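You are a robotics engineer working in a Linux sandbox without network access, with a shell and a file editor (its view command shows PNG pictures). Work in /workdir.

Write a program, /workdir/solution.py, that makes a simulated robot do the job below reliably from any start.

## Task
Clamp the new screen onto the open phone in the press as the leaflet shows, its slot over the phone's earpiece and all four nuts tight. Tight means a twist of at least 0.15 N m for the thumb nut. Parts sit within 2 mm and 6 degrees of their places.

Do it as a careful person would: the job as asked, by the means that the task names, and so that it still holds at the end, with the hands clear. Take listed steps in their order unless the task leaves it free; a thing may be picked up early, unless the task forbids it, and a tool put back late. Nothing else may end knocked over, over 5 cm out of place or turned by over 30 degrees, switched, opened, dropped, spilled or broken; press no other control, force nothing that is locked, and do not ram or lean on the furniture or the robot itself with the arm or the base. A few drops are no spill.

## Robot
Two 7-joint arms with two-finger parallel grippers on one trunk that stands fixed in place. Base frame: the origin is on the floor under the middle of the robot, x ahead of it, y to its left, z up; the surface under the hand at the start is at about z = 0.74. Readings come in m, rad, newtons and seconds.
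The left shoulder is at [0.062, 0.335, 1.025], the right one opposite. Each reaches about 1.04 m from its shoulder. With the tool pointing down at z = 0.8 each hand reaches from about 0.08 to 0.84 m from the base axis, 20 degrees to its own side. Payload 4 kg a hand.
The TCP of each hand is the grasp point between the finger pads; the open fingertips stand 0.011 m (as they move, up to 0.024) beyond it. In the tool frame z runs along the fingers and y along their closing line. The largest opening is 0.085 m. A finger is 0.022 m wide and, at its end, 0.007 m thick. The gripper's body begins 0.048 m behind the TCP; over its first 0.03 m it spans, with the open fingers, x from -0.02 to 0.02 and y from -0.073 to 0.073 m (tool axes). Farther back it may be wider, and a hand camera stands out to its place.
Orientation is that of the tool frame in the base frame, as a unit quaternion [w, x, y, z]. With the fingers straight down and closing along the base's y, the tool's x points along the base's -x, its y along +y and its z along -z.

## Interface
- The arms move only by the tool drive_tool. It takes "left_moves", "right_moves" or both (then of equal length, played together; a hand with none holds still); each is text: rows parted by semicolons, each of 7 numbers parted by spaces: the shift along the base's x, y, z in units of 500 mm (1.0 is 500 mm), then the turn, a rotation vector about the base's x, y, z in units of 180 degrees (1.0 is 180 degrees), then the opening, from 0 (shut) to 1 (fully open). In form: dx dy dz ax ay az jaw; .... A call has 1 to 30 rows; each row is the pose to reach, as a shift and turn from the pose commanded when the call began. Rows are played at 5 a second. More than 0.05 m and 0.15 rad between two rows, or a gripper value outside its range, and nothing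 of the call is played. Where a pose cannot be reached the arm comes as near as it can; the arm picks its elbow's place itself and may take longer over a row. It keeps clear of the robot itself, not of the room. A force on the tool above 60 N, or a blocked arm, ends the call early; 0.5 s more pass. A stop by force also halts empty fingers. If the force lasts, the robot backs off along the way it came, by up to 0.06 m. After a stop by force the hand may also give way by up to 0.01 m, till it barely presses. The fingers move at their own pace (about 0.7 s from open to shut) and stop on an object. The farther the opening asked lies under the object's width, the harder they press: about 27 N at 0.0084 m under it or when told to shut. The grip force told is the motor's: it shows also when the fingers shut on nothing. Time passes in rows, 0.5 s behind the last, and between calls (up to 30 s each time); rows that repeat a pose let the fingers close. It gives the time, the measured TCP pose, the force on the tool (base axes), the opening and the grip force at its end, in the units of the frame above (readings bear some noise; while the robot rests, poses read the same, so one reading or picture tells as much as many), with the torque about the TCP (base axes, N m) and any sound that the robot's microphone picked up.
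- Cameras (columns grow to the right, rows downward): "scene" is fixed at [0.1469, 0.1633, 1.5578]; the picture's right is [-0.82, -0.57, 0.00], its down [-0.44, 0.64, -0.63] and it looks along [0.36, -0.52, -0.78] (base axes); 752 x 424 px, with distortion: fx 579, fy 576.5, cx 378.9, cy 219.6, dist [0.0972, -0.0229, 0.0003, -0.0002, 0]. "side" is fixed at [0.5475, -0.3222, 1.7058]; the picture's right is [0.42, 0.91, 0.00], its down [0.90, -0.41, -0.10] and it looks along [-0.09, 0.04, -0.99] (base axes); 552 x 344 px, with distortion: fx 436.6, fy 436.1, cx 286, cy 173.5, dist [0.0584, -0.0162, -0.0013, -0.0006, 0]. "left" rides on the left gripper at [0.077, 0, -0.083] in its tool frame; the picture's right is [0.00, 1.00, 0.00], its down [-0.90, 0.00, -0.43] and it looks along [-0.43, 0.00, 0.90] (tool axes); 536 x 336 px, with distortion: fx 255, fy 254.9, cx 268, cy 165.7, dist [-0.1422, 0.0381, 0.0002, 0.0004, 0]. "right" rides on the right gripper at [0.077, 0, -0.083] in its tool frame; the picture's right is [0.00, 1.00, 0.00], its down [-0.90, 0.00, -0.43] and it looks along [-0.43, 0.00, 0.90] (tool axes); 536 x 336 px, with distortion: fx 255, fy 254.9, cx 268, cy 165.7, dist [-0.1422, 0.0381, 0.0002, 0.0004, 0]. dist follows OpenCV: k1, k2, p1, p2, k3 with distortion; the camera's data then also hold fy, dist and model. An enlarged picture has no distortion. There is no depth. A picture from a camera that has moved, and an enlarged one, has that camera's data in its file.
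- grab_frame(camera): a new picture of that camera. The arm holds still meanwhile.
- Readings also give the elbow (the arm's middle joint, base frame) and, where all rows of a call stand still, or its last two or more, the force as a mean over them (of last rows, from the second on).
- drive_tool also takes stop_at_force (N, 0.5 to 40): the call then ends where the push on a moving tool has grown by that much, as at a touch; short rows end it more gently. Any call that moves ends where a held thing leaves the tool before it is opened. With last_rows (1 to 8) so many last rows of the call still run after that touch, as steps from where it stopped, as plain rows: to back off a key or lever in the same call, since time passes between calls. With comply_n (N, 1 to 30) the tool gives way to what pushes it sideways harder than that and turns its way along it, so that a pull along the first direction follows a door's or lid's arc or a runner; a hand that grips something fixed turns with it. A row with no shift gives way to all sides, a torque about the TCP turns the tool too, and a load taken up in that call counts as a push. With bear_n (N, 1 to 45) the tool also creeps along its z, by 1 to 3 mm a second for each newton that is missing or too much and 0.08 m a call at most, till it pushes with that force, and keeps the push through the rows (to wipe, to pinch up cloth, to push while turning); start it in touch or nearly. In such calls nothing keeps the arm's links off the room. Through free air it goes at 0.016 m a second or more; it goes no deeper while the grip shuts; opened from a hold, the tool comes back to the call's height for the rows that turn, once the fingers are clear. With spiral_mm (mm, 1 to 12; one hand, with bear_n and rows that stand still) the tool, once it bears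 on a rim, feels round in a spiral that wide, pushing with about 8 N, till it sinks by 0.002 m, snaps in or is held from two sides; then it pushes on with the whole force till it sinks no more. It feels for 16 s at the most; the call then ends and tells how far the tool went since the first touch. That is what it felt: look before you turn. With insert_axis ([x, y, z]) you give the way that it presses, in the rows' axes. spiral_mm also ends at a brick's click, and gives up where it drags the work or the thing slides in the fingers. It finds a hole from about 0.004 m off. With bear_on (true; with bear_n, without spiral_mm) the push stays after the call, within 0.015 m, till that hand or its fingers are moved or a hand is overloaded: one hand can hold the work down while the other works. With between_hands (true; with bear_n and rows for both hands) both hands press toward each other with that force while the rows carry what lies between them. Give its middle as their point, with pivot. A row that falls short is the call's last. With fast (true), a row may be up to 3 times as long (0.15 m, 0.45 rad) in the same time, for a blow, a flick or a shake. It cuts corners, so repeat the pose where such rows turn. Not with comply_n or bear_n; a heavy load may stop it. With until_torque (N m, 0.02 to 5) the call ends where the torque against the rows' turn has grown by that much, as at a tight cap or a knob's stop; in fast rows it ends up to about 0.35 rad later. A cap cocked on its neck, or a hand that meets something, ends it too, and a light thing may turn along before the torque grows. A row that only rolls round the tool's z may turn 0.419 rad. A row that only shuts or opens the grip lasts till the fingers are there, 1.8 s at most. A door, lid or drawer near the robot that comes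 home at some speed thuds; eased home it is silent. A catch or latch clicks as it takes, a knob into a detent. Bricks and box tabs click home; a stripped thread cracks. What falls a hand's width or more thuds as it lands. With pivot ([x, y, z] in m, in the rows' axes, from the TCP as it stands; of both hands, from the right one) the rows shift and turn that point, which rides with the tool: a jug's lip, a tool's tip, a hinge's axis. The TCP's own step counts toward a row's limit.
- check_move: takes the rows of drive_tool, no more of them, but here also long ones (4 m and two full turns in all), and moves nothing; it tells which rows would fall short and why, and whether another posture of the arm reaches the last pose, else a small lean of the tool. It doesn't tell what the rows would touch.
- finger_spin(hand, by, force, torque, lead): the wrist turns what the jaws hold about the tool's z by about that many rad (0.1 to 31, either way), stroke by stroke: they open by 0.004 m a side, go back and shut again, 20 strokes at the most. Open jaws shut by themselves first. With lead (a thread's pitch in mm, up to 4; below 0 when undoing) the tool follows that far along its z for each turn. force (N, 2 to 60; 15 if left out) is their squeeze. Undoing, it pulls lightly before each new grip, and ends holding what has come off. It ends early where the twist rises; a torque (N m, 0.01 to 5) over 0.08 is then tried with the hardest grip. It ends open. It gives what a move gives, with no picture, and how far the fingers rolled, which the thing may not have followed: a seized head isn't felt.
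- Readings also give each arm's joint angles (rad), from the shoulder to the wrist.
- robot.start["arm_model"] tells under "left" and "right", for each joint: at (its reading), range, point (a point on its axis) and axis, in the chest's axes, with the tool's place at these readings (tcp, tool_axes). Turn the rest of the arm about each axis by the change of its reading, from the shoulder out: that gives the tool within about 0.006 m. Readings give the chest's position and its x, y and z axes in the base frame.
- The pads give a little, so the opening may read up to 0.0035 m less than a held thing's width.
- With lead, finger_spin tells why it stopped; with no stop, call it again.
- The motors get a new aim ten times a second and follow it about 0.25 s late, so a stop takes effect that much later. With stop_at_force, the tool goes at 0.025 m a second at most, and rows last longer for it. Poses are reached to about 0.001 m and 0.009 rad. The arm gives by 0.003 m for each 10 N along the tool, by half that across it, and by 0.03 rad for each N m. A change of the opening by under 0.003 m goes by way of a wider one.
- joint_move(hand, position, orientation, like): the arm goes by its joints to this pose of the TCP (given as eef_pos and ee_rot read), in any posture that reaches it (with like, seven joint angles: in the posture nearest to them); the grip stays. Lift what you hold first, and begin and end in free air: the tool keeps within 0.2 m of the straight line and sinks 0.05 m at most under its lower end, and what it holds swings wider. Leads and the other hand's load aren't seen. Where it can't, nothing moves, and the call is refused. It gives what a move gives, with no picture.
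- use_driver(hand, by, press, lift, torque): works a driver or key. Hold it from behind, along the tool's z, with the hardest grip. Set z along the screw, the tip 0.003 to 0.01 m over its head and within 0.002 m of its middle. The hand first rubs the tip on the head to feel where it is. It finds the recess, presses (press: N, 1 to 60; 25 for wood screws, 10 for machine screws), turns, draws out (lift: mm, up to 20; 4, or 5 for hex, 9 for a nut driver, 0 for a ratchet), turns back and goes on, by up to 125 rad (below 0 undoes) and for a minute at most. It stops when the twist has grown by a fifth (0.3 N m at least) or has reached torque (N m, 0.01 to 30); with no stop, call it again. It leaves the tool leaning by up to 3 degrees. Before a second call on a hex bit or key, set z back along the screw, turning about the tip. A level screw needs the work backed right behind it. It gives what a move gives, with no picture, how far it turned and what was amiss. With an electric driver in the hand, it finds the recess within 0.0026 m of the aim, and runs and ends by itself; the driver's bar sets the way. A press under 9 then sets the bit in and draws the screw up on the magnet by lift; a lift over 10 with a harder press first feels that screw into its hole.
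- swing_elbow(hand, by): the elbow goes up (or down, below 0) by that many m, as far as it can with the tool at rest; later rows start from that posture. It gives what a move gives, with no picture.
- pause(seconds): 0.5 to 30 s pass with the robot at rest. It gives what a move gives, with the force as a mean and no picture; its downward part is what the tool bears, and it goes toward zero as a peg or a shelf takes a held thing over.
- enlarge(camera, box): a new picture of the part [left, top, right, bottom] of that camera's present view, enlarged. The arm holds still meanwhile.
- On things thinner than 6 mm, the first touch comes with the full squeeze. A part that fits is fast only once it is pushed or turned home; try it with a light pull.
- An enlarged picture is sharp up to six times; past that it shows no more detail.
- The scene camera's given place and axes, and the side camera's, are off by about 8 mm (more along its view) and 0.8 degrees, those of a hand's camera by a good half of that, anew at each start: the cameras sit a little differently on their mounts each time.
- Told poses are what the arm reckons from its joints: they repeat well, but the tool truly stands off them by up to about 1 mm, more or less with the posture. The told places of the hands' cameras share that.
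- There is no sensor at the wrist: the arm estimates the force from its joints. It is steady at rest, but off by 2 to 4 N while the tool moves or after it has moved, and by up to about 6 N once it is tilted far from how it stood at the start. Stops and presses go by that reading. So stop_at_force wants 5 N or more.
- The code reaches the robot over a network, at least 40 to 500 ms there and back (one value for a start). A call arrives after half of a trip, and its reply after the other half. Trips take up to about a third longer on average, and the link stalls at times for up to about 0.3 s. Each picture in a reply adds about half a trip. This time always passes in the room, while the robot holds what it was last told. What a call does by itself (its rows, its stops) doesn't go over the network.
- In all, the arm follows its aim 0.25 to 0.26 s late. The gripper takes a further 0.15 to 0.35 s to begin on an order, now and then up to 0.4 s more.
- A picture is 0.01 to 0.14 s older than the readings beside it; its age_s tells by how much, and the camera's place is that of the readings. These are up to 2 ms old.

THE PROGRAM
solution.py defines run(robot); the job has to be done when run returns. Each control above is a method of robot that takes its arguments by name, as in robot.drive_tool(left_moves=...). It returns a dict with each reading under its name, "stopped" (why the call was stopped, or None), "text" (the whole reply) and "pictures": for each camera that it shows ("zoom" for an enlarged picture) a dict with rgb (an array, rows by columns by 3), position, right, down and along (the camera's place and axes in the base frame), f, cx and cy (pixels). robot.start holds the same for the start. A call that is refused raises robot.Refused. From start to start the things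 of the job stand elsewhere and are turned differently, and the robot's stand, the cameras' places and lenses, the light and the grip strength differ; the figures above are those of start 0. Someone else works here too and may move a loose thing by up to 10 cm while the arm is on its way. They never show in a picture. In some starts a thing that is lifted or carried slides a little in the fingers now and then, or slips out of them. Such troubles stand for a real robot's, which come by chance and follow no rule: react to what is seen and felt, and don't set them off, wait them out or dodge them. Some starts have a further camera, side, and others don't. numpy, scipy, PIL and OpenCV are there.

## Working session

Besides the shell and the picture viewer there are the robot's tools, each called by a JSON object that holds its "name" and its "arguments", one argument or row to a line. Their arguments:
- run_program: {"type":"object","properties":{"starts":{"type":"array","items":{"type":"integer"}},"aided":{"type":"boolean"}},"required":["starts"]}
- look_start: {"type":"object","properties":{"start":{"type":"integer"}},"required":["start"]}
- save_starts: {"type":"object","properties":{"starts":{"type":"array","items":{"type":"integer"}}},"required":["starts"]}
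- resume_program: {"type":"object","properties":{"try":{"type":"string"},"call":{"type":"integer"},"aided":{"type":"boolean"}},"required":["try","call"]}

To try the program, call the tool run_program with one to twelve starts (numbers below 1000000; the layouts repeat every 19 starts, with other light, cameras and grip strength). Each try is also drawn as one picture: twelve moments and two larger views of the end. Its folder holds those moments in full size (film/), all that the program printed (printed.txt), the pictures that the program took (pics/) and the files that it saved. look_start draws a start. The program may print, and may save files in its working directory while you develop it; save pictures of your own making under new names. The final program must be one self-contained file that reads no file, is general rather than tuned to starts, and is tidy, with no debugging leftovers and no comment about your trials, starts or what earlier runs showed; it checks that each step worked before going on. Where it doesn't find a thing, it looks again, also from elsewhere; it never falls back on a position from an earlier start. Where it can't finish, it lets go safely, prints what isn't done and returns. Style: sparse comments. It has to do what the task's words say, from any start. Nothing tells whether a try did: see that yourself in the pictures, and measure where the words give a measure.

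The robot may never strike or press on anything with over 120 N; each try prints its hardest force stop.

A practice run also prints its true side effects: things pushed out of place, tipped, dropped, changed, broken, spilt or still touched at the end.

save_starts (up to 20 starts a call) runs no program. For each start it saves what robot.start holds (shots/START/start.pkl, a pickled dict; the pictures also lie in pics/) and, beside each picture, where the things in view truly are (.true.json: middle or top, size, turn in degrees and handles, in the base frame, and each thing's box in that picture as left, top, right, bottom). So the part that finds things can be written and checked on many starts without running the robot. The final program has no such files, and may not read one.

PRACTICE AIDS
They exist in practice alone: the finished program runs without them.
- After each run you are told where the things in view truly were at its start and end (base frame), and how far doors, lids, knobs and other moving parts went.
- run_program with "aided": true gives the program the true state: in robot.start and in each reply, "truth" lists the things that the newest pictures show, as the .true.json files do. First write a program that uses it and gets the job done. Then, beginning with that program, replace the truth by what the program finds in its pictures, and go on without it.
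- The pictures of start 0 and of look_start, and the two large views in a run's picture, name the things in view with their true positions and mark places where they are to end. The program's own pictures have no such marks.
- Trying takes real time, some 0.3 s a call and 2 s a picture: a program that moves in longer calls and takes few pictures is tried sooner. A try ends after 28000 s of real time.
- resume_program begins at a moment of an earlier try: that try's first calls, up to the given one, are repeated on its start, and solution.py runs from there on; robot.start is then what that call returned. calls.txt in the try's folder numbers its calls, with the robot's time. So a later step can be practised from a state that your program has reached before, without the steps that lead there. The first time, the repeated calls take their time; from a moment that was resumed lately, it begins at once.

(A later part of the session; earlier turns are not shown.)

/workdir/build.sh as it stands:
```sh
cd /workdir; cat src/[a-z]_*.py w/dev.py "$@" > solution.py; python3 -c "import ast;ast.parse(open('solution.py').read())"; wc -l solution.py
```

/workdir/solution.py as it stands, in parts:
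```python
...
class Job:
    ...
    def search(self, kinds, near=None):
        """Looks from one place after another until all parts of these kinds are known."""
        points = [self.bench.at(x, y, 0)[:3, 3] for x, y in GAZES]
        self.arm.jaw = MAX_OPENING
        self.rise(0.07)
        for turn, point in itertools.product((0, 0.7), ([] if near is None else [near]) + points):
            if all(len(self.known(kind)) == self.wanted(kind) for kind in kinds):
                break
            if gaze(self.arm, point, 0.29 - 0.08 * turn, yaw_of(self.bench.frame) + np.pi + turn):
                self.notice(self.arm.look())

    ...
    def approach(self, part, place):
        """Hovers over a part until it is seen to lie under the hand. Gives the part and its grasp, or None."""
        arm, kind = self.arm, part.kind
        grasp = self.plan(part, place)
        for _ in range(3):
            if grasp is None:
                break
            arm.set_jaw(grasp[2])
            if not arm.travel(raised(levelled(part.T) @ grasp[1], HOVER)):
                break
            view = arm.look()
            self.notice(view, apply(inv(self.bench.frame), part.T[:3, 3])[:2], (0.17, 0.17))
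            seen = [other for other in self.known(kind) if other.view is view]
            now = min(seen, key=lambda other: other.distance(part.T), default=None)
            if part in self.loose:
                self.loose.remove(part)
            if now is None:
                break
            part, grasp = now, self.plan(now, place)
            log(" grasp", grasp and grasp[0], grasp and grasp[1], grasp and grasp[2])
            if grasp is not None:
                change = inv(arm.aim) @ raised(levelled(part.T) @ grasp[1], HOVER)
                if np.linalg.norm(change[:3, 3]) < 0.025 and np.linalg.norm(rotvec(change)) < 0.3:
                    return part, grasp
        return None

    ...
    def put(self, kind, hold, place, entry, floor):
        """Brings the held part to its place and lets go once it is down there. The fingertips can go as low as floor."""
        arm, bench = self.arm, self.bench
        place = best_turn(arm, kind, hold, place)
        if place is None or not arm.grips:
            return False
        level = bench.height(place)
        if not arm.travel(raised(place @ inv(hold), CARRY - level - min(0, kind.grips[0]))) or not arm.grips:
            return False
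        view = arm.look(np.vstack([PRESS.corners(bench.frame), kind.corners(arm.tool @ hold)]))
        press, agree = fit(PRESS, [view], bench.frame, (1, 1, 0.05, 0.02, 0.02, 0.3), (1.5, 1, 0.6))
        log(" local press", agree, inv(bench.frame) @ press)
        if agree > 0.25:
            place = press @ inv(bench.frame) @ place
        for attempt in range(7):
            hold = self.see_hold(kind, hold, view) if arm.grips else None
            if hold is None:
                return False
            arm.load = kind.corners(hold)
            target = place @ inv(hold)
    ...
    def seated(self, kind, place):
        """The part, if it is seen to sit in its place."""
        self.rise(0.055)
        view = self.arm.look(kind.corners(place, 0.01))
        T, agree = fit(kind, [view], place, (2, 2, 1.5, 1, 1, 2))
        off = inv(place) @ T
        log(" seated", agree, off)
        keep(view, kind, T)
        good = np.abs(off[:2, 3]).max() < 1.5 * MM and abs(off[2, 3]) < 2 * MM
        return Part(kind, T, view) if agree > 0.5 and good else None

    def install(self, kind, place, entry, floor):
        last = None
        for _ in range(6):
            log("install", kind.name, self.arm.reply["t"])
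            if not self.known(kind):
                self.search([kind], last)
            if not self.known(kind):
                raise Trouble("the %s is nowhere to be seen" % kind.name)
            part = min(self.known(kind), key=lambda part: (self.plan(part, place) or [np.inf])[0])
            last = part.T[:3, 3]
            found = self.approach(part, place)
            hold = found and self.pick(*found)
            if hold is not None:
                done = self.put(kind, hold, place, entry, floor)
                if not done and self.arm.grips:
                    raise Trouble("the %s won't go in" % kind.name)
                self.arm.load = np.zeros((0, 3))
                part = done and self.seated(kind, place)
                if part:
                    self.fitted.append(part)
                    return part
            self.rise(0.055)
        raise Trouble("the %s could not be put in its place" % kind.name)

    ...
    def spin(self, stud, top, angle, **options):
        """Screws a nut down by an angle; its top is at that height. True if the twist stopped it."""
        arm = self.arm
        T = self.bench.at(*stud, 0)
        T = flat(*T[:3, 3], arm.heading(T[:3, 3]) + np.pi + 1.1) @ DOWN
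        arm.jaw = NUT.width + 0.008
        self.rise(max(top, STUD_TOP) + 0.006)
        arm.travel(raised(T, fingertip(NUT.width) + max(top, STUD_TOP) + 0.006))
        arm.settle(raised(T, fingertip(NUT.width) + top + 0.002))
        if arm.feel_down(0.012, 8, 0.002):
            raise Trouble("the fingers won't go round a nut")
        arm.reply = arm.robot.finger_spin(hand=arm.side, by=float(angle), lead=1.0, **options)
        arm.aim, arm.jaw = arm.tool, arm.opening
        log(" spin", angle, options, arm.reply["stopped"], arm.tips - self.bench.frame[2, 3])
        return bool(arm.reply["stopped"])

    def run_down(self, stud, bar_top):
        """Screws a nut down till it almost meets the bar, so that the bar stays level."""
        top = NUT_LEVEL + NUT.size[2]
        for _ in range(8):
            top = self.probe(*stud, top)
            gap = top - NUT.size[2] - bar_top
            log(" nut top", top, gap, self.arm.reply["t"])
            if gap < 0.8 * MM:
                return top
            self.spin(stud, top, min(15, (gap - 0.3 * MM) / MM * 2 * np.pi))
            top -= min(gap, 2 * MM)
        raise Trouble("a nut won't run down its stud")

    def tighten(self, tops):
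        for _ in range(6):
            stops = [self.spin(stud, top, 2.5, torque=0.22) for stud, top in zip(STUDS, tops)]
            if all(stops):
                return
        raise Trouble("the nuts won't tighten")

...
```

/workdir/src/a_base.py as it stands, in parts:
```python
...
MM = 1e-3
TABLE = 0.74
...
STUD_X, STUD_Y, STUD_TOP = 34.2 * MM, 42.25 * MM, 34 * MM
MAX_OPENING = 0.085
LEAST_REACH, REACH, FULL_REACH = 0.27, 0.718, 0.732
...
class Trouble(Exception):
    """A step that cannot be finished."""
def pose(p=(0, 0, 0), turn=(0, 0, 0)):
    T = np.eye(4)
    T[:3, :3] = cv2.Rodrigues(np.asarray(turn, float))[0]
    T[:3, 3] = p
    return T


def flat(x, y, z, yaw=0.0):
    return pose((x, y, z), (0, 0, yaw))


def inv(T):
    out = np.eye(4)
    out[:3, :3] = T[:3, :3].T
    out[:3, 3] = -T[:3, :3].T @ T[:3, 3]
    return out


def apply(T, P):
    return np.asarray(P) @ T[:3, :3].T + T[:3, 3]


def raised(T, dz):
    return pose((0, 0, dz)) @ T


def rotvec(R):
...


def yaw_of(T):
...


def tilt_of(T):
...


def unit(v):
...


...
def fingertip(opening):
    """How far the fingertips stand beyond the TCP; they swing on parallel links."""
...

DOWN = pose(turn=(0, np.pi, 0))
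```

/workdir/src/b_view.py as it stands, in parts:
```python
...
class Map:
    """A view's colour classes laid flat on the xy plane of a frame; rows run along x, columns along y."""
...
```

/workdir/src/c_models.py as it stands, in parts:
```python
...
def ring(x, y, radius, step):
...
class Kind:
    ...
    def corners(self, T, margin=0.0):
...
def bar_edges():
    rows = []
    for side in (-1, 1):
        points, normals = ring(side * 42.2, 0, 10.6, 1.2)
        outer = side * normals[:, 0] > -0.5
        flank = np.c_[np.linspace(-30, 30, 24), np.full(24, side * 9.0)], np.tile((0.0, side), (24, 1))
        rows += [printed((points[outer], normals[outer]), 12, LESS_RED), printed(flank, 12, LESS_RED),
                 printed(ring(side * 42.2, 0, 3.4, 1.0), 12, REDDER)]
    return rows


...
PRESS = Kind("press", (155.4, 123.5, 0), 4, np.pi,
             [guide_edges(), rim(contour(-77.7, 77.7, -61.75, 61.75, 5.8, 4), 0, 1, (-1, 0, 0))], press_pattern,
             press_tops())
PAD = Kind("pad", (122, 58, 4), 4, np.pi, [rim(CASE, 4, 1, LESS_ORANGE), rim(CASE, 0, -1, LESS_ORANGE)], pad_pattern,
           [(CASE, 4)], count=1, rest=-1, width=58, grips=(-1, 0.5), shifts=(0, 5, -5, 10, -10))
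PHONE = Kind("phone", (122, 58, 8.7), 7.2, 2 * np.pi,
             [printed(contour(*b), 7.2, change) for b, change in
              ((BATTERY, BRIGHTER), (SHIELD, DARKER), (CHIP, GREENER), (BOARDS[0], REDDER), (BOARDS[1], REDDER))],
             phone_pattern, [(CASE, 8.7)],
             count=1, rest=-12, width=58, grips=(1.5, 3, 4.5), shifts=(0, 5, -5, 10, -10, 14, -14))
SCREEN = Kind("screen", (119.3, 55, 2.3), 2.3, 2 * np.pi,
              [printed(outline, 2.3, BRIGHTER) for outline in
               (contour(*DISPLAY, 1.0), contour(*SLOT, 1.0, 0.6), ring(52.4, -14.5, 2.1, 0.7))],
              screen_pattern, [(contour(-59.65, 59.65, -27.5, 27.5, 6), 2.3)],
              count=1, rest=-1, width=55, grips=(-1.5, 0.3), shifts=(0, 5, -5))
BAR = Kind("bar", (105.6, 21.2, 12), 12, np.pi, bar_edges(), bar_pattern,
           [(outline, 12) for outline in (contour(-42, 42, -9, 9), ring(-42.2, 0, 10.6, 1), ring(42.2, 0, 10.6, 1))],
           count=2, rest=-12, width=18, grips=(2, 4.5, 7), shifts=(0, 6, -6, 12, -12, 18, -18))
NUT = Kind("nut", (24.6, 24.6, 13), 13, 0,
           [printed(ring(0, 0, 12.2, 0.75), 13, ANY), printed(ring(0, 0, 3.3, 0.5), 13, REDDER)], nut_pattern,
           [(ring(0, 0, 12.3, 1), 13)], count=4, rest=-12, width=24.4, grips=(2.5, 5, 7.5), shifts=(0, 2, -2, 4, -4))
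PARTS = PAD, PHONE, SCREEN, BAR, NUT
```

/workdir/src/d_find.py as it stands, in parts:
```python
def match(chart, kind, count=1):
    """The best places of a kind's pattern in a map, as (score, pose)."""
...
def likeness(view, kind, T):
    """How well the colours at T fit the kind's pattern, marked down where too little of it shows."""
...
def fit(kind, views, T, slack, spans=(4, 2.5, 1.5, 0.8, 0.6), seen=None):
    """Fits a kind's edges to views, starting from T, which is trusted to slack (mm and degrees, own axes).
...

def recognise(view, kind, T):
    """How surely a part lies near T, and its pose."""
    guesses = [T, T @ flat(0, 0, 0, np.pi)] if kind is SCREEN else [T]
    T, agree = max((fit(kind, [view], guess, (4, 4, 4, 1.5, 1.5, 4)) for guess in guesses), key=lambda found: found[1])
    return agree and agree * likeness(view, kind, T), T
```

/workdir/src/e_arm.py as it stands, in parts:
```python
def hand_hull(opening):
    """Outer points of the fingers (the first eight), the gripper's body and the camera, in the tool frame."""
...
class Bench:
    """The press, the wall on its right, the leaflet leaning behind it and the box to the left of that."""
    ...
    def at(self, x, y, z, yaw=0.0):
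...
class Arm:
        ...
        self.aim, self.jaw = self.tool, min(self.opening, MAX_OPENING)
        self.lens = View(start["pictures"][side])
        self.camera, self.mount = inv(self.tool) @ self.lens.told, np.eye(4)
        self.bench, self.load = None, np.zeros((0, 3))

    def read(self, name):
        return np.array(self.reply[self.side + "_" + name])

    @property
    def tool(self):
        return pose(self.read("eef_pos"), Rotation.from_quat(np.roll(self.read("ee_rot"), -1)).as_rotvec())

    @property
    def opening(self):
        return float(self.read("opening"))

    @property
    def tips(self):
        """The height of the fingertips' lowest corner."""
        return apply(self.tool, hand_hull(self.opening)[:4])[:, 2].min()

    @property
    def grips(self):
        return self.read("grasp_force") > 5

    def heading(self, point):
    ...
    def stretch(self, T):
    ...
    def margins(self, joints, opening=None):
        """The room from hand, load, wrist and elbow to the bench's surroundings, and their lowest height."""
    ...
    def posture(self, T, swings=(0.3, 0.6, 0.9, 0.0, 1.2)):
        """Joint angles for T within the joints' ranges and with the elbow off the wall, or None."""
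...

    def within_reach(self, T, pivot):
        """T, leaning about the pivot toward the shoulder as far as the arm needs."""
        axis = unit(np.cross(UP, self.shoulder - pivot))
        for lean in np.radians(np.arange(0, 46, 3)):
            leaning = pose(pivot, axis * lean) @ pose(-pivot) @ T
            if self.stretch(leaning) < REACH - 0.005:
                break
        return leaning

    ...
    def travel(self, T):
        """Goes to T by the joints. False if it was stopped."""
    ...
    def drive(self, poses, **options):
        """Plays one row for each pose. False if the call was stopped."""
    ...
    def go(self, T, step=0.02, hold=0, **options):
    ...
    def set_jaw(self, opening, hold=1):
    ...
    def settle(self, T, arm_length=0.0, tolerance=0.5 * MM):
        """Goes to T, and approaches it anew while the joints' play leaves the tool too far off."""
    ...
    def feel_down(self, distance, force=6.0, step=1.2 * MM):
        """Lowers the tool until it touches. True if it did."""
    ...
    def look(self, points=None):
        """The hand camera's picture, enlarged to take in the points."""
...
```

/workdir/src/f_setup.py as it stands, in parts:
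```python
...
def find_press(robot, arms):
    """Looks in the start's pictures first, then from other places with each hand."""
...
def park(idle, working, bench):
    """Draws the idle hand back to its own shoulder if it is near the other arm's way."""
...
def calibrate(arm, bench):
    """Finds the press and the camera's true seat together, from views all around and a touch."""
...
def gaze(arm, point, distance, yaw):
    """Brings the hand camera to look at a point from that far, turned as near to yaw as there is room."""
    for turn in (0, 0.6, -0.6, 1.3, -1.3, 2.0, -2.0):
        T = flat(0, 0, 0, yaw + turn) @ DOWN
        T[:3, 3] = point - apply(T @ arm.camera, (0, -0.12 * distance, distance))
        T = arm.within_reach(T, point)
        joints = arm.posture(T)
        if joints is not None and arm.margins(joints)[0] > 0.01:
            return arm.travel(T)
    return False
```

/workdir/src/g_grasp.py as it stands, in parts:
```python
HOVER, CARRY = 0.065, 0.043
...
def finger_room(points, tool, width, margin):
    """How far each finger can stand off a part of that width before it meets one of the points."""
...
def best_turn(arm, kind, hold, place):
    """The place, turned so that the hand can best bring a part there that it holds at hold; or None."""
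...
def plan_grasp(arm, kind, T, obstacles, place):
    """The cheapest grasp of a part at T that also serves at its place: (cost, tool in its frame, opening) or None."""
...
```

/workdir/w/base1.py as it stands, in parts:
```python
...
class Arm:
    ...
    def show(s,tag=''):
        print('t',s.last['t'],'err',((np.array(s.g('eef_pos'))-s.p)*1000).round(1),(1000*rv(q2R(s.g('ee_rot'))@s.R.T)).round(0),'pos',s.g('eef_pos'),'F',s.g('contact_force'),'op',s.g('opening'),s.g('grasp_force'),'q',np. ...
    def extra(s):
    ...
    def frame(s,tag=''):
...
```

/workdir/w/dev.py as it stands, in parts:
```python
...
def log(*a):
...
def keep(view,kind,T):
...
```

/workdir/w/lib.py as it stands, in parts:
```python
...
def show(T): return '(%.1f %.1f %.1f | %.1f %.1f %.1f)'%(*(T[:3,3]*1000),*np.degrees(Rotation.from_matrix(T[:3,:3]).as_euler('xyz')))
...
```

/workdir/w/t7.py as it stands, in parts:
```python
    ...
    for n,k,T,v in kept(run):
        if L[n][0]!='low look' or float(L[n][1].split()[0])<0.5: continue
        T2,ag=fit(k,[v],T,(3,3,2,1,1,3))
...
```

View /workdir/w/a.png

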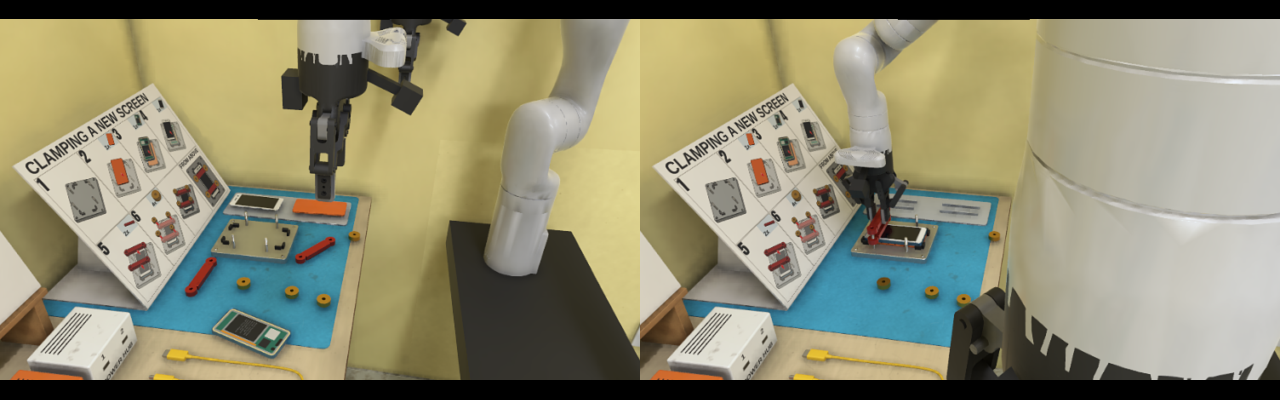

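```bash
cd /workdir; python3 - <<'E'
s=open('src/c_models.py').read()
s=s.replace("points, normals = ring(side * 42.2, 0, 10.6, 1.2)","points, normals = ring(side * 42.2, 0, 10.55, 1.2)").replace("ring(side * 42.2, 0, 3.4, 1.0)","ring(side * 42.2, 0, 3.33, 1.0)")
s=s.replace("ring(0, 0, 12.2, 0.75)","ring(0, 0, 12.33, 0.75)").replace("ring(0, 0, 3.3, 0.5)","ring(0, 0, 3.36, 0.5)")
open('src/c_models.py','w').write(s)
s=open('src/d_find.py').read()
a=s.index('def recognise')
s=s[:a]+'''def recognise(view, kind, T, rest):
    """How surely a part lies near T, and its pose: flat at the height rest if that fits about as well as any."""
    guesses = [T, T @ flat(0, 0, 0, np.pi)] if kind is SCREEN else [T]
    T, agree = max((fit(kind, [view], guess, (4, 4, 4, 2, 2, 4)) for guess in guesses), key=lambda found: found[1])
    if agree < 0.3:
        return 0.0, T
    eye, face = view.T[:3, 3], apply(T, (0, 0, kind.face))
    x, y, _ = eye + (face - eye) * (rest + kind.face - eye[2]) / (face[2] - eye[2])
    resting = fit(kind, [view], flat(x, y, rest, yaw_of(T)), (3, 3, 0.01, 0.01, 0.01, 3), (2, 1, 0.6))
    T, agree = resting if resting[1] > agree - 0.1 else (T, agree)
    return agree * likeness(view, kind, T), T
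'''
open('src/d_find.py','w').write(s)
s=open('src/e_arm.py').read()
s=s.replace("def within_reach(self, T, pivot):","def within_reach(self, T, pivot, reach=REACH - 0.005):").replace("np.arange(0, 46, 3)","np.arange(46)").replace("if self.stretch(leaning) < REACH - 0.005:","if self.stretch(leaning) < reach:")
s=s.replace('''    @property
    def grips(self):''','''    @property
    def lowest(self):
        """The height of the lowest corner of the fingertips and their load."""
        return apply(self.tool, self.load)[:, 2].min(initial=self.tips)

    @property
    def grips(self):''')
open('src/e_arm.py','w').write(s)
s=open('src/f_setup.py').read()
s=s.replace('''            return arm.travel(T)
    return False''','''            return arm.travel(T) and (arm.jaw == MAX_OPENING or arm.set_jaw(MAX_OPENING))
    return False''').replace("arm.margins(joints)[0] > 0.01","arm.margins(joints, MAX_OPENING)[0] > 0.01")
open('src/f_setup.py','w').write(s)
E
cat > src/h_job.py <<'E'


PHONE_LEVEL, SCREEN_LEVEL, RIM_LEVEL, BAR_LEVEL, NUT_LEVEL = np.array([4, 11, 12.6, 13.1, 31]) * MM
STUDS = [(STUD_X, STUD_Y), (-STUD_X, -STUD_Y), (STUD_X, -STUD_Y), (-STUD_X, STUD_Y)]
GAZES = [(0.0, -0.04), (0.0, 0.16), (-0.12, 0.16), (-0.12, -0.04),
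         (-0.06, -0.12), (-0.17, 0.06), (-0.06, 0.28), (0.04, 0.06), (-0.06, 0.06)]
SQUEEZE, PROBE, PITCH, TWIST = 8.5 * MM, 12 * MM, 1 * MM, 0.22


class Part:
    def __init__(self, kind, T, view):
        self.kind, self.T, self.view = kind, T, view

    def distance(self, T):
        return np.linalg.norm((self.T - T)[:2, 3])


def levelled(T):
    return T if tilt_of(T) > np.radians(3) else flat(*T[:3, 3], yaw_of(T))


def squared(kind, hold):
    """A part's pose in the tool frame once the pads have centred it and turned it flush."""
    across = np.array([0, np.sign(hold[1, 1]) if kind.period else 1, 0])
    up = unit(hold[:3, 2] * (1, 0, 1))
    T = pose(hold[:3, 3] * (1, 0, 1))
    T[:3, :3] = np.c_[np.cross(across, up), across, up]
    return T


def mismatch(kind, T, goal):
    """How far a corner of a part at T lies sideways from where it would at the goal."""
    return np.abs(kind.corners(inv(goal) @ T) - kind.corners(np.eye(4)))[:, :2].max()


class Job:
    def __init__(self, arm, bench):
        self.arm, self.bench = arm, bench
        self.loose, self.fitted = [], []
        self.held = self.hold = None

    def wanted(self, kind):
        return kind.count - sum(part.kind is kind for part in self.fitted)

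    def known(self, kind):
        return [part for part in self.loose if part.kind is kind]

    def notice(self, view, middle=(-0.08, 0.08), span=(0.22, 0.33), strays=()):
        """Updates the loose parts from a view, keeping what it doesn't show. Strays may lie at any height."""
        for kind in filter(self.wanted, PARTS):
            guesses = [part.T for part in self.known(kind)]
            for level in (-0.012, 0.0, 0.013, 0.025) if kind in strays else (kind.rest,):
                chart = Map(view, raised(self.bench.frame, level + kind.face), np.subtract(middle, span),
                            np.add(middle, span), 1.5 * MM)
                guesses += [T for score, T in match(chart, kind, kind.count + 2) if score > 0.35]
            rest = self.bench.frame[2, 3] + kind.rest
            rated = sorted((recognise(view, kind, T, rest) for T in guesses), key=lambda found: -found[0])
            kept = [part for part in self.fitted if part.kind is kind]
            taken = len(kept)
            for part in [Part(kind, T, view) for sure, T in rated if sure > 0.42] + self.known(kind):
                if all(part.distance(other.T) > 0.8 * kind.width for other in kept):
                    kept.append(part)
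            self.loose = [part for part in self.loose if part.kind is not kind] + kept[taken:kind.count]
            log("  notice", kind.name, [round(float(sure), 2) for sure, T in rated if sure], *[inv(self.bench.frame) @ p.T for p in self.known(kind) if p.view is view])

    def search(self, kinds, near=None):
        """Looks from one place after another until all parts of these kinds are known."""
        points = [self.bench.at(x, y, 0)[:3, 3] for x, y in GAZES]
        self.rise(0.07)
        for turn, point in itertools.product((0, 0.7), ([] if near is None else [near]) + points):
            missing = [kind for kind in kinds if len(self.known(kind)) < self.wanted(kind)]
            if not missing:
                break
            if gaze(self.arm, point, 0.29 - 0.1 * turn, yaw_of(self.bench.frame) + np.pi + turn):
                self.notice(self.arm.look(), strays=missing if turn or near is not None else ())

    def rise(self, height):
        """Lifts the fingertips and their load to that height over the plate."""
        lack = self.bench.frame[2, 3] + height - self.arm.lowest
        return lack < 0.002 or self.arm.go(raised(self.arm.aim, lack), 0.01)

    def obstacles(self, but=None):
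        tops = [apply(part.T, part.kind.tops) for part in self.loose + self.fitted if part is not but]
        return np.vstack([apply(self.bench.frame, PRESS.tops)] + tops)

    def plan(self, part, place):
        return plan_grasp(self.arm, part.kind, levelled(part.T), self.obstacles(part), place)

    def look_again(self, part):
        """The part as the hand's camera sees it now, or None if it is gone from there."""
        view = self.arm.look()
        self.notice(view, apply(inv(self.bench.frame), part.T[:3, 3])[:2], (0.17, 0.17))
        if part in self.loose:
            self.loose.remove(part)
        seen = [other for other in self.known(part.kind) if other.view is view]
        return min(seen, key=lambda other: other.distance(part.T), default=None)

    def approach(self, part, place):
        """Hovers over a part until it is seen to lie under the hand. Gives the part and its grasp, or None."""
        arm = self.arm
        grasp = self.plan(part, place)
        for _ in range(3):
            if grasp is None:
                there = gaze(arm, part.T[:3, 3], 0.18, yaw_of(self.bench.frame) + np.pi)
            else:
                there = arm.set_jaw(grasp[2]) and arm.travel(raised(levelled(part.T) @ grasp[1], HOVER))
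            part = self.look_again(part) if there else None
            if part is None:
                return None
            grasp = self.plan(part, place)
            log(" grasp", grasp and grasp[0], grasp and grasp[1], grasp and grasp[2])
            if grasp is None:
                self.make_room(part, place)
                return None
            change = inv(arm.aim) @ raised(levelled(part.T) @ grasp[1], HOVER)
            if np.linalg.norm(change[:3, 3]) < 0.025 and np.linalg.norm(rotvec(change)) < 0.3:
                return part, grasp
        return None

    def make_room(self, part, place):
        raise Trouble("there is no room to grip the %s" % part.kind.name)

    def pick(self, part, grasp):
        """Takes the part and lifts it. True if it is then seen in the hand."""
        arm, kind, (_, G, opening) = self.arm, part.kind, grasp
        target = levelled(part.T) @ G
        above = kind.size[2] + 0.005 - apply(G, hand_hull(kind.width)[:4])[:, 2].min()
        arm.jaw = opening
        if not (arm.go(raised(target, HOVER)) and arm.go(raised(target, above), 0.005, stop_at_force=10)):
            return False
        view = arm.look(kind.corners(part.T, 0.008))
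        T, agree = fit(kind, [view], part.T, (3, 3, 2, 1, 1, 3))
        log(" low look", agree, inv(self.bench.frame) @ T)
        keep(view, kind, T)
        if agree < 0.5 or part.distance(T) > 0.004:
            self.loose.remove(part)
            return False
        part.T = levelled(T) if kind.period else flat(*T[:3, 3], yaw_of(part.T))
        arm.settle(raised(part.T @ G, above - 0.002), 0.02)
        if arm.feel_down(above - 0.002, 7):
            log(" touched", arm.tips - part.T[2, 3])
            if arm.tips > part.T[2, 3] + max(0.75 * kind.size[2] - 0.001, 0.001):
                return False
            arm.go(raised(arm.aim, fingertip(kind.width) - fingertip(opening) + 0.0003))
        arm.set_jaw(kind.width - SQUEEZE, 2)
        log(" closed", arm.opening, arm.read("grasp_force"), inv(arm.tool) @ part.T)
        self.loose.remove(part)
        self.held, self.hold = part, squared(kind, inv(arm.tool) @ part.T)
        if abs(arm.opening - kind.width + 0.001) > 0.0035 or not self.see_hold(search=False):
            self.let_go(opening)
            return False
        start, height = arm.aim, max(0.012, self.bench.frame[2, 3] + CARRY - arm.lowest)
        arm.drive([raised(start, up) for up in np.r_[np.arange(0.002, 0.011, 0.002), np.linspace(0.01, height, 8)[1:]]])
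        return self.see_hold()

    def let_go(self, opening=None):
        self.arm.set_jaw(opening or self.held.kind.width + 0.007, 2)
        self.held, self.arm.load = None, np.zeros((0, 3))

    def see_hold(self, view=None, search=True):
        """Finds the held part in the hand anew. False if it is gone or isn't seen."""
        arm, kind = self.arm, self.held.kind
        if not arm.grips:
            log(" lost")
            return False
        view = view or arm.look(kind.corners(arm.tool @ self.hold, 0.012))
        slides = itertools.product((0, 0.13, -0.13, 0.28, -0.28), (0, 6), (0, 6, -6, 13, -13)) if search else [(0, 0, 0)]
        best = 0.0, None
        for tip, drop, slide in slides:
            guess = view.tool @ self.hold @ pose((slide * MM, 0, -drop * MM), (0, tip, 0))
            best = max(best, fit(kind, [view], guess, (4, 1, 1.5, 0.5, 2, 1.5))[::-1], key=lambda found: found[0])
            if best[0] > 0.7:
                break
        log(" hold", best[0], best[0] and inv(view.tool) @ best[1], best[0] and inv(view.tool @ self.hold) @ best[1])
        keep(view, kind, best[1] if best[0] else view.tool @ self.hold)
        if best[0] > 0.45:
            self.hold = inv(view.tool) @ best[1]
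            arm.load = kind.corners(self.hold)
        return best[0] > 0.45

    def carry(self, T):
        """Brings the held part over T, clear of the studs."""
        target = T @ inv(self.hold)
        hull = np.vstack([hand_hull(self.arm.opening), self.held.kind.corners(self.hold)])
        self.rise(CARRY)
        return self.arm.travel(raised(target, self.bench.frame[2, 3] + CARRY - apply(target, hull)[:, 2].min()))

    def put_back(self):
        """Lowers what the hand holds onto where it was taken from, and lets go."""
        arm, part = self.arm, self.held
        if arm.grips and arm.posture(raised(part.T @ inv(self.hold), HOVER)) is not None:
            self.carry(part.T)
        if arm.grips:
            arm.feel_down(arm.lowest - TABLE + 0.002, 7, 0.003)
        self.let_go()

    def put(self, place, entry, floor):
        """Brings the held part to its place and lets go once it is down there.

        It may meet something from the height entry on, and the fingertips come to rest at the height floor.
        """
        arm, bench, kind = self.arm, self.bench, self.held.kind
        place = best_turn(arm, kind, self.hold, place)
        if place is None or not self.carry(place) or not arm.grips:
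            return False
        view = arm.look(np.vstack([PRESS.corners(bench.frame), kind.corners(arm.tool @ self.hold)]))
        press, agree = fit(PRESS, [view], bench.frame, (1, 1, 0.05, 0.02, 0.02, 0.3), (1.5, 1, 0.6))
        log(" local press", agree, inv(bench.frame) @ press)
        if agree > 0.2 and kind is not SCREEN:
            place = press @ inv(bench.frame) @ place
        over, fresh, tries = entry + 0.003 - bench.height(place), True, 0
        while tries < 5 and self.see_hold(view):
            target, view = place @ inv(self.hold), None
            posts = apply(bench.frame, PRESS.tops[PRESS.tops[:, 2] > 0.001])
            if tilt_of(inv(arm.aim) @ target) > 0.5 or kind is not NUT and finger_room(posts, target, kind.width, 0).min() < 0.003:
                return False
            if fresh or mismatch(kind, arm.tool @ self.hold, place) > (0.7 + 0.2 * tries) * MM:
                arm.go(raised(target, max(over, arm.aim[2, 3] - target[2, 3])))
                arm.go(raised(target, over), 0.005, stop_at_force=10)
                arm.settle(raised(target, over), kind.size[0] / 2)
                fresh, tries = False, tries + 0.5
                continue
            arm.feel_down(arm.aim[2, 3] - target[2, 3] + 0.003, 7)
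            gap = min((arm.tool @ self.hold - place)[2, 3], arm.tips - bench.frame[2, 3] - floor)
            log(" down", arm.reply["stopped"] is not None, (arm.tool @ self.hold - place)[2, 3], arm.tips - bench.frame[2, 3], inv(place) @ arm.tool @ self.hold, arm.read("contact_force"))
            if gap < 1.6 * MM and arm.grips:
                arm.go(raised(arm.aim, 0.0002))
                self.let_go()
                return True
            arm.go(raised(arm.aim, target[2, 3] + over - arm.aim[2, 3]), 0.005)
            fresh, tries = True, tries + 0.5
        return False

    def confirm(self, kind, place):
        """The part, if it is seen to sit in its place."""
        arm = self.arm
        for turn in (None, 0.0, 1.2):
            self.rise(0.055)
            if turn is None and np.linalg.norm((arm.tool - place)[:2, 3]) > 0.03:
                continue
            if turn is not None and not gaze(arm, place[:3, 3], 0.17, yaw_of(self.bench.frame) + np.pi + turn):
                continue
            view = arm.look(kind.corners(place, 0.01))
            T, agree = fit(kind, [view], place, (2, 2, 1.5, 0.5, 1, 2))
            off = inv(place) @ T
            log(" seated", agree, off)
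            keep(view, kind, T)
            if agree > 0.4 and np.abs(off[:2, 3]).max() < 1.5 * MM and abs(off[2, 3]) < 2 * MM and tilt_of(off) < 0.04:
                return Part(kind, T, view)
        return None

    def install(self, kind, place, entry, floor=0.0):
        """Fetches a part of this kind and puts it in its place, as often as it takes."""
        last = None
        for _ in range(8):
            log("install", kind.name, self.arm.reply["t"])
            if len(self.known(kind)) < self.wanted(kind) and (last is not None or not self.known(kind)):
                self.search([kind], last)
            if not self.known(kind):
                raise Trouble("the %s is nowhere to be seen" % kind.name)
            part = min(self.known(kind), key=lambda part: (self.bench.height(part.T) < kind.rest + 0.008,
                                                           (self.plan(part, place) or [np.inf])[0]))
            last = part.T[:3, 3]
            found = self.approach(part, place)
            placed = found and self.pick(*found) and self.put(place, entry, floor)
            dropped = self.held is not None and not self.arm.grips
            if placed or dropped:
                last = self.arm.tool[:3, 3] * (1, 1, 0) + (0, 0, TABLE)
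            if self.held is not None:
                self.put_back()
            part = (placed or dropped) and self.confirm(kind, place)
            if part:
                self.fitted.append(part)
                return part
            self.rise(0.055)
        raise Trouble("the %s could not be put in its place" % kind.name)

    def upright(self, x, y, height, yaw):
        """The tool over a point of the press, leaning only if it must."""
        T = self.bench.at(x, y, height, yaw) @ DOWN
        lean = self.arm.within_reach(raised(T, 0.02), T[:3, 3], FULL_REACH - 0.001)
        return pose(T[:3, 3], rotvec(lean))

    def probe(self, x, y, expected):
        """The height over the plate of what the fingertips feel at a point, or None."""
        arm = self.arm
        T = self.upright(x, y, expected + fingertip(PROBE), np.pi)
        self.rise(NUT_LEVEL + 0.018)
        arm.set_jaw(PROBE)
        arm.travel(raised(T, NUT_LEVEL + 0.018 - expected))
        if not arm.go(raised(T, 0.003), 0.005, stop_at_force=6) or arm.feel_down(0.01, 6, 0.8 * MM):
            return arm.tips - self.bench.frame[2, 3]
        return None

    def spin(self, stud, top, angle, **options):
        """Screws a nut down by an angle; its top is at that height. Gives how far it went if the twist stopped it."""
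        arm = self.arm
        yaw = arm.heading(self.bench.at(*stud, 0)[:3, 3]) - yaw_of(self.bench.frame) + np.pi + 1.1
        T = self.upright(*stud, top + fingertip(NUT.width), yaw)
        self.rise(NUT_LEVEL + 0.018)
        arm.set_jaw(NUT.width + 0.008)
        arm.travel(raised(T, NUT_LEVEL + 0.018 - top))
        arm.settle(raised(T, 0.002))
        if arm.feel_down(0.012, 8, 0.002) and arm.tips - self.bench.frame[2, 3] > top - 0.006:
            raise Trouble("the fingers won't go round a nut")
        arm.reply = arm.robot.finger_spin(hand=arm.side, by=float(angle), lead=PITCH / MM, **options)
        arm.aim, arm.jaw = arm.tool, arm.opening
        log(" spin", angle, options, arm.reply["stopped"], arm.reply["fingers rolled"], arm.tips - self.bench.frame[2, 3])
        return arm.reply["fingers rolled"] if "twist" in (arm.reply["stopped"] or "") else np.inf

    def run_down(self, stud, bar_top):
        """Screws a nut down till it almost meets the bar, which so stays level. Gives its top's height, or None."""
        top = NUT_LEVEL + NUT.size[2]
        for _ in range(8):
            top = self.probe(*stud, top)
            log(" nut top", top, self.arm.reply["t"])
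            if top is None or top - NUT.size[2] - bar_top < 0.7 * MM:
                return top
            advance = min(2.4 * PITCH, top - NUT.size[2] - bar_top - 0.3 * MM)
            self.spin(stud, top, advance / PITCH * 2 * np.pi)
            top -= advance / 2
        raise Trouble("a nut won't run down its stud")

    def tighten(self, tops):
        """Goes round the nuts crosswise until a whole round finds them all tight already."""
        stopped = False
        for _ in range(8):
            rolls = [self.spin(stud, top, 2.5, torque=TWIST) for stud, top in zip(STUDS, tops)]
            if stopped and max(rolls) < 0.6:
                return
            stopped = max(rolls) < np.inf
        raise Trouble("the nuts won't tighten")

    def do(self):
        bench = self.bench
        self.search(PARTS)
        self.install(PAD, bench.at(0, 0, 0), 0.0086)
        phone = self.install(PHONE, bench.at(0, 0, PHONE_LEVEL), 0.0086)
        screen_place = flat(*phone.T[:2, 3], bench.frame[2, 3] + SCREEN_LEVEL, yaw_of(phone.T))
        self.install(SCREEN, screen_place, RIM_LEVEL + 0.0025, RIM_LEVEL)
        bar_tops = {}
        for x in (STUD_X, -STUD_X):
            self.install(BAR, bench.at(x, 0, BAR_LEVEL, np.pi / 2), STUD_TOP, BAR_LEVEL)
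            bar_tops[x] = self.probe(x, 0, BAR_LEVEL + BAR.size[2])
            log("bar top", bar_tops[x])
            self.rise(0.055)
        tops = []
        for stud in STUDS:
            self.install(NUT, bench.at(*stud, NUT_LEVEL), STUD_TOP)
            tops.append(self.run_down(stud, bar_tops[stud[0]]) if not QUICK else 0)
            self.rise(0.055)
        if not QUICK:
            self.tighten(tops)
        self.rise(0.1)


def run(robot):
    arms = [Arm(robot, side) for side in ("left", "right")]
    bench = Bench(find_press(robot, arms))
    arm, idle = sorted(arms, key=lambda a: np.linalg.norm(a.shoulder - bench.at(0, 0.02, 0)[:3, 3]))
    park(idle, arm, bench)
    arm.bench = bench
    calibrate(arm, bench)
    Job(arm, bench).do()
E
echo "QUICK=True" > w/quick.py; echo "QUICK=False" > w/full.py; sh build.sh w/quick.py
cat > w/sum.py <<'E'
import sys,re,glob,os
pat=sys.argv[2] if len(sys.argv)>2 else None
for run in sorted(glob.glob(f'/workdir/runs/{sys.argv[1]}_*'),key=lambda r:int(r.split('start')[1])):
    L=open(run+'/log.txt').read().split('\n'); out=[]
    if pat:
        print('==',run.split('_')[-1]); print('\n'.join(l[:170] for l in L if re.search(pat,l))); continue
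    for l in L:
        m=re.match(r'\[(\d+)\] +(\S+)(.*)',l)
        if not m: continue
        n,k,r=m.groups(); w=r.split()
        if k=='install': out.append(f'| {w[0]}@{n}')
        elif k=='low' and float(w[1])<0.7: out.append(f'LOW{float(w[1]):.2f}')
        elif k=='touched': out.append(f'touch{float(w[0])*1000:.1f}')
        elif k=='lost': out.append('LOST@'+n)
        elif k=='grasp' and (w[0]=='None' or float(w[0])>3): out.append('g'+w[0][:4])
        elif k=='hold':
            v=[float(x) for x in re.findall(r'-?\d+\.\d+',r)]
            if v[0]<0.7: out.append(f'h{v[0]:.2f}')
            if len(v)>12 and (max(abs(v[7]),abs(v[9]))>1.5 or max(map(abs,v[10:12]))>2): out.append('SLID@%s(%.1f %.1f|%.1f %.1f)'%(n,v[7],v[9],v[10],v[11]))
        elif k=='down':
            v=[float(x) for x in re.findall(r'-?\d+\.\d+',r.split('(')[1])]; out.append('d(%.1f %.1f %.1f)'%tuple(v[:3]))
        elif k=='seated':
            v=[float(x) for x in re.findall(r'-?\d+\.\d+',r)]
            if v[0]<0.5 or max(map(abs,v[1:3]))>0.9 or abs(v[3])>1.3 or max(map(abs,v[4:6]))>1.2: out.append('s%.2f(%.1f %.1f %.1f|%.1f %.1f)'%tuple(v[:6]))
        elif k=='spin' and 'torque' in r: out.append('T%s'%(w[-2][:4] if 'twist' in r else '-'))
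        elif k=='drag': out.append('DRAG@'+n)
        elif k=='Traceback': out.append('EXC')
    print(run.split('_')[-1],' '.join(out))
E
```

```text
1242 solution.py
```

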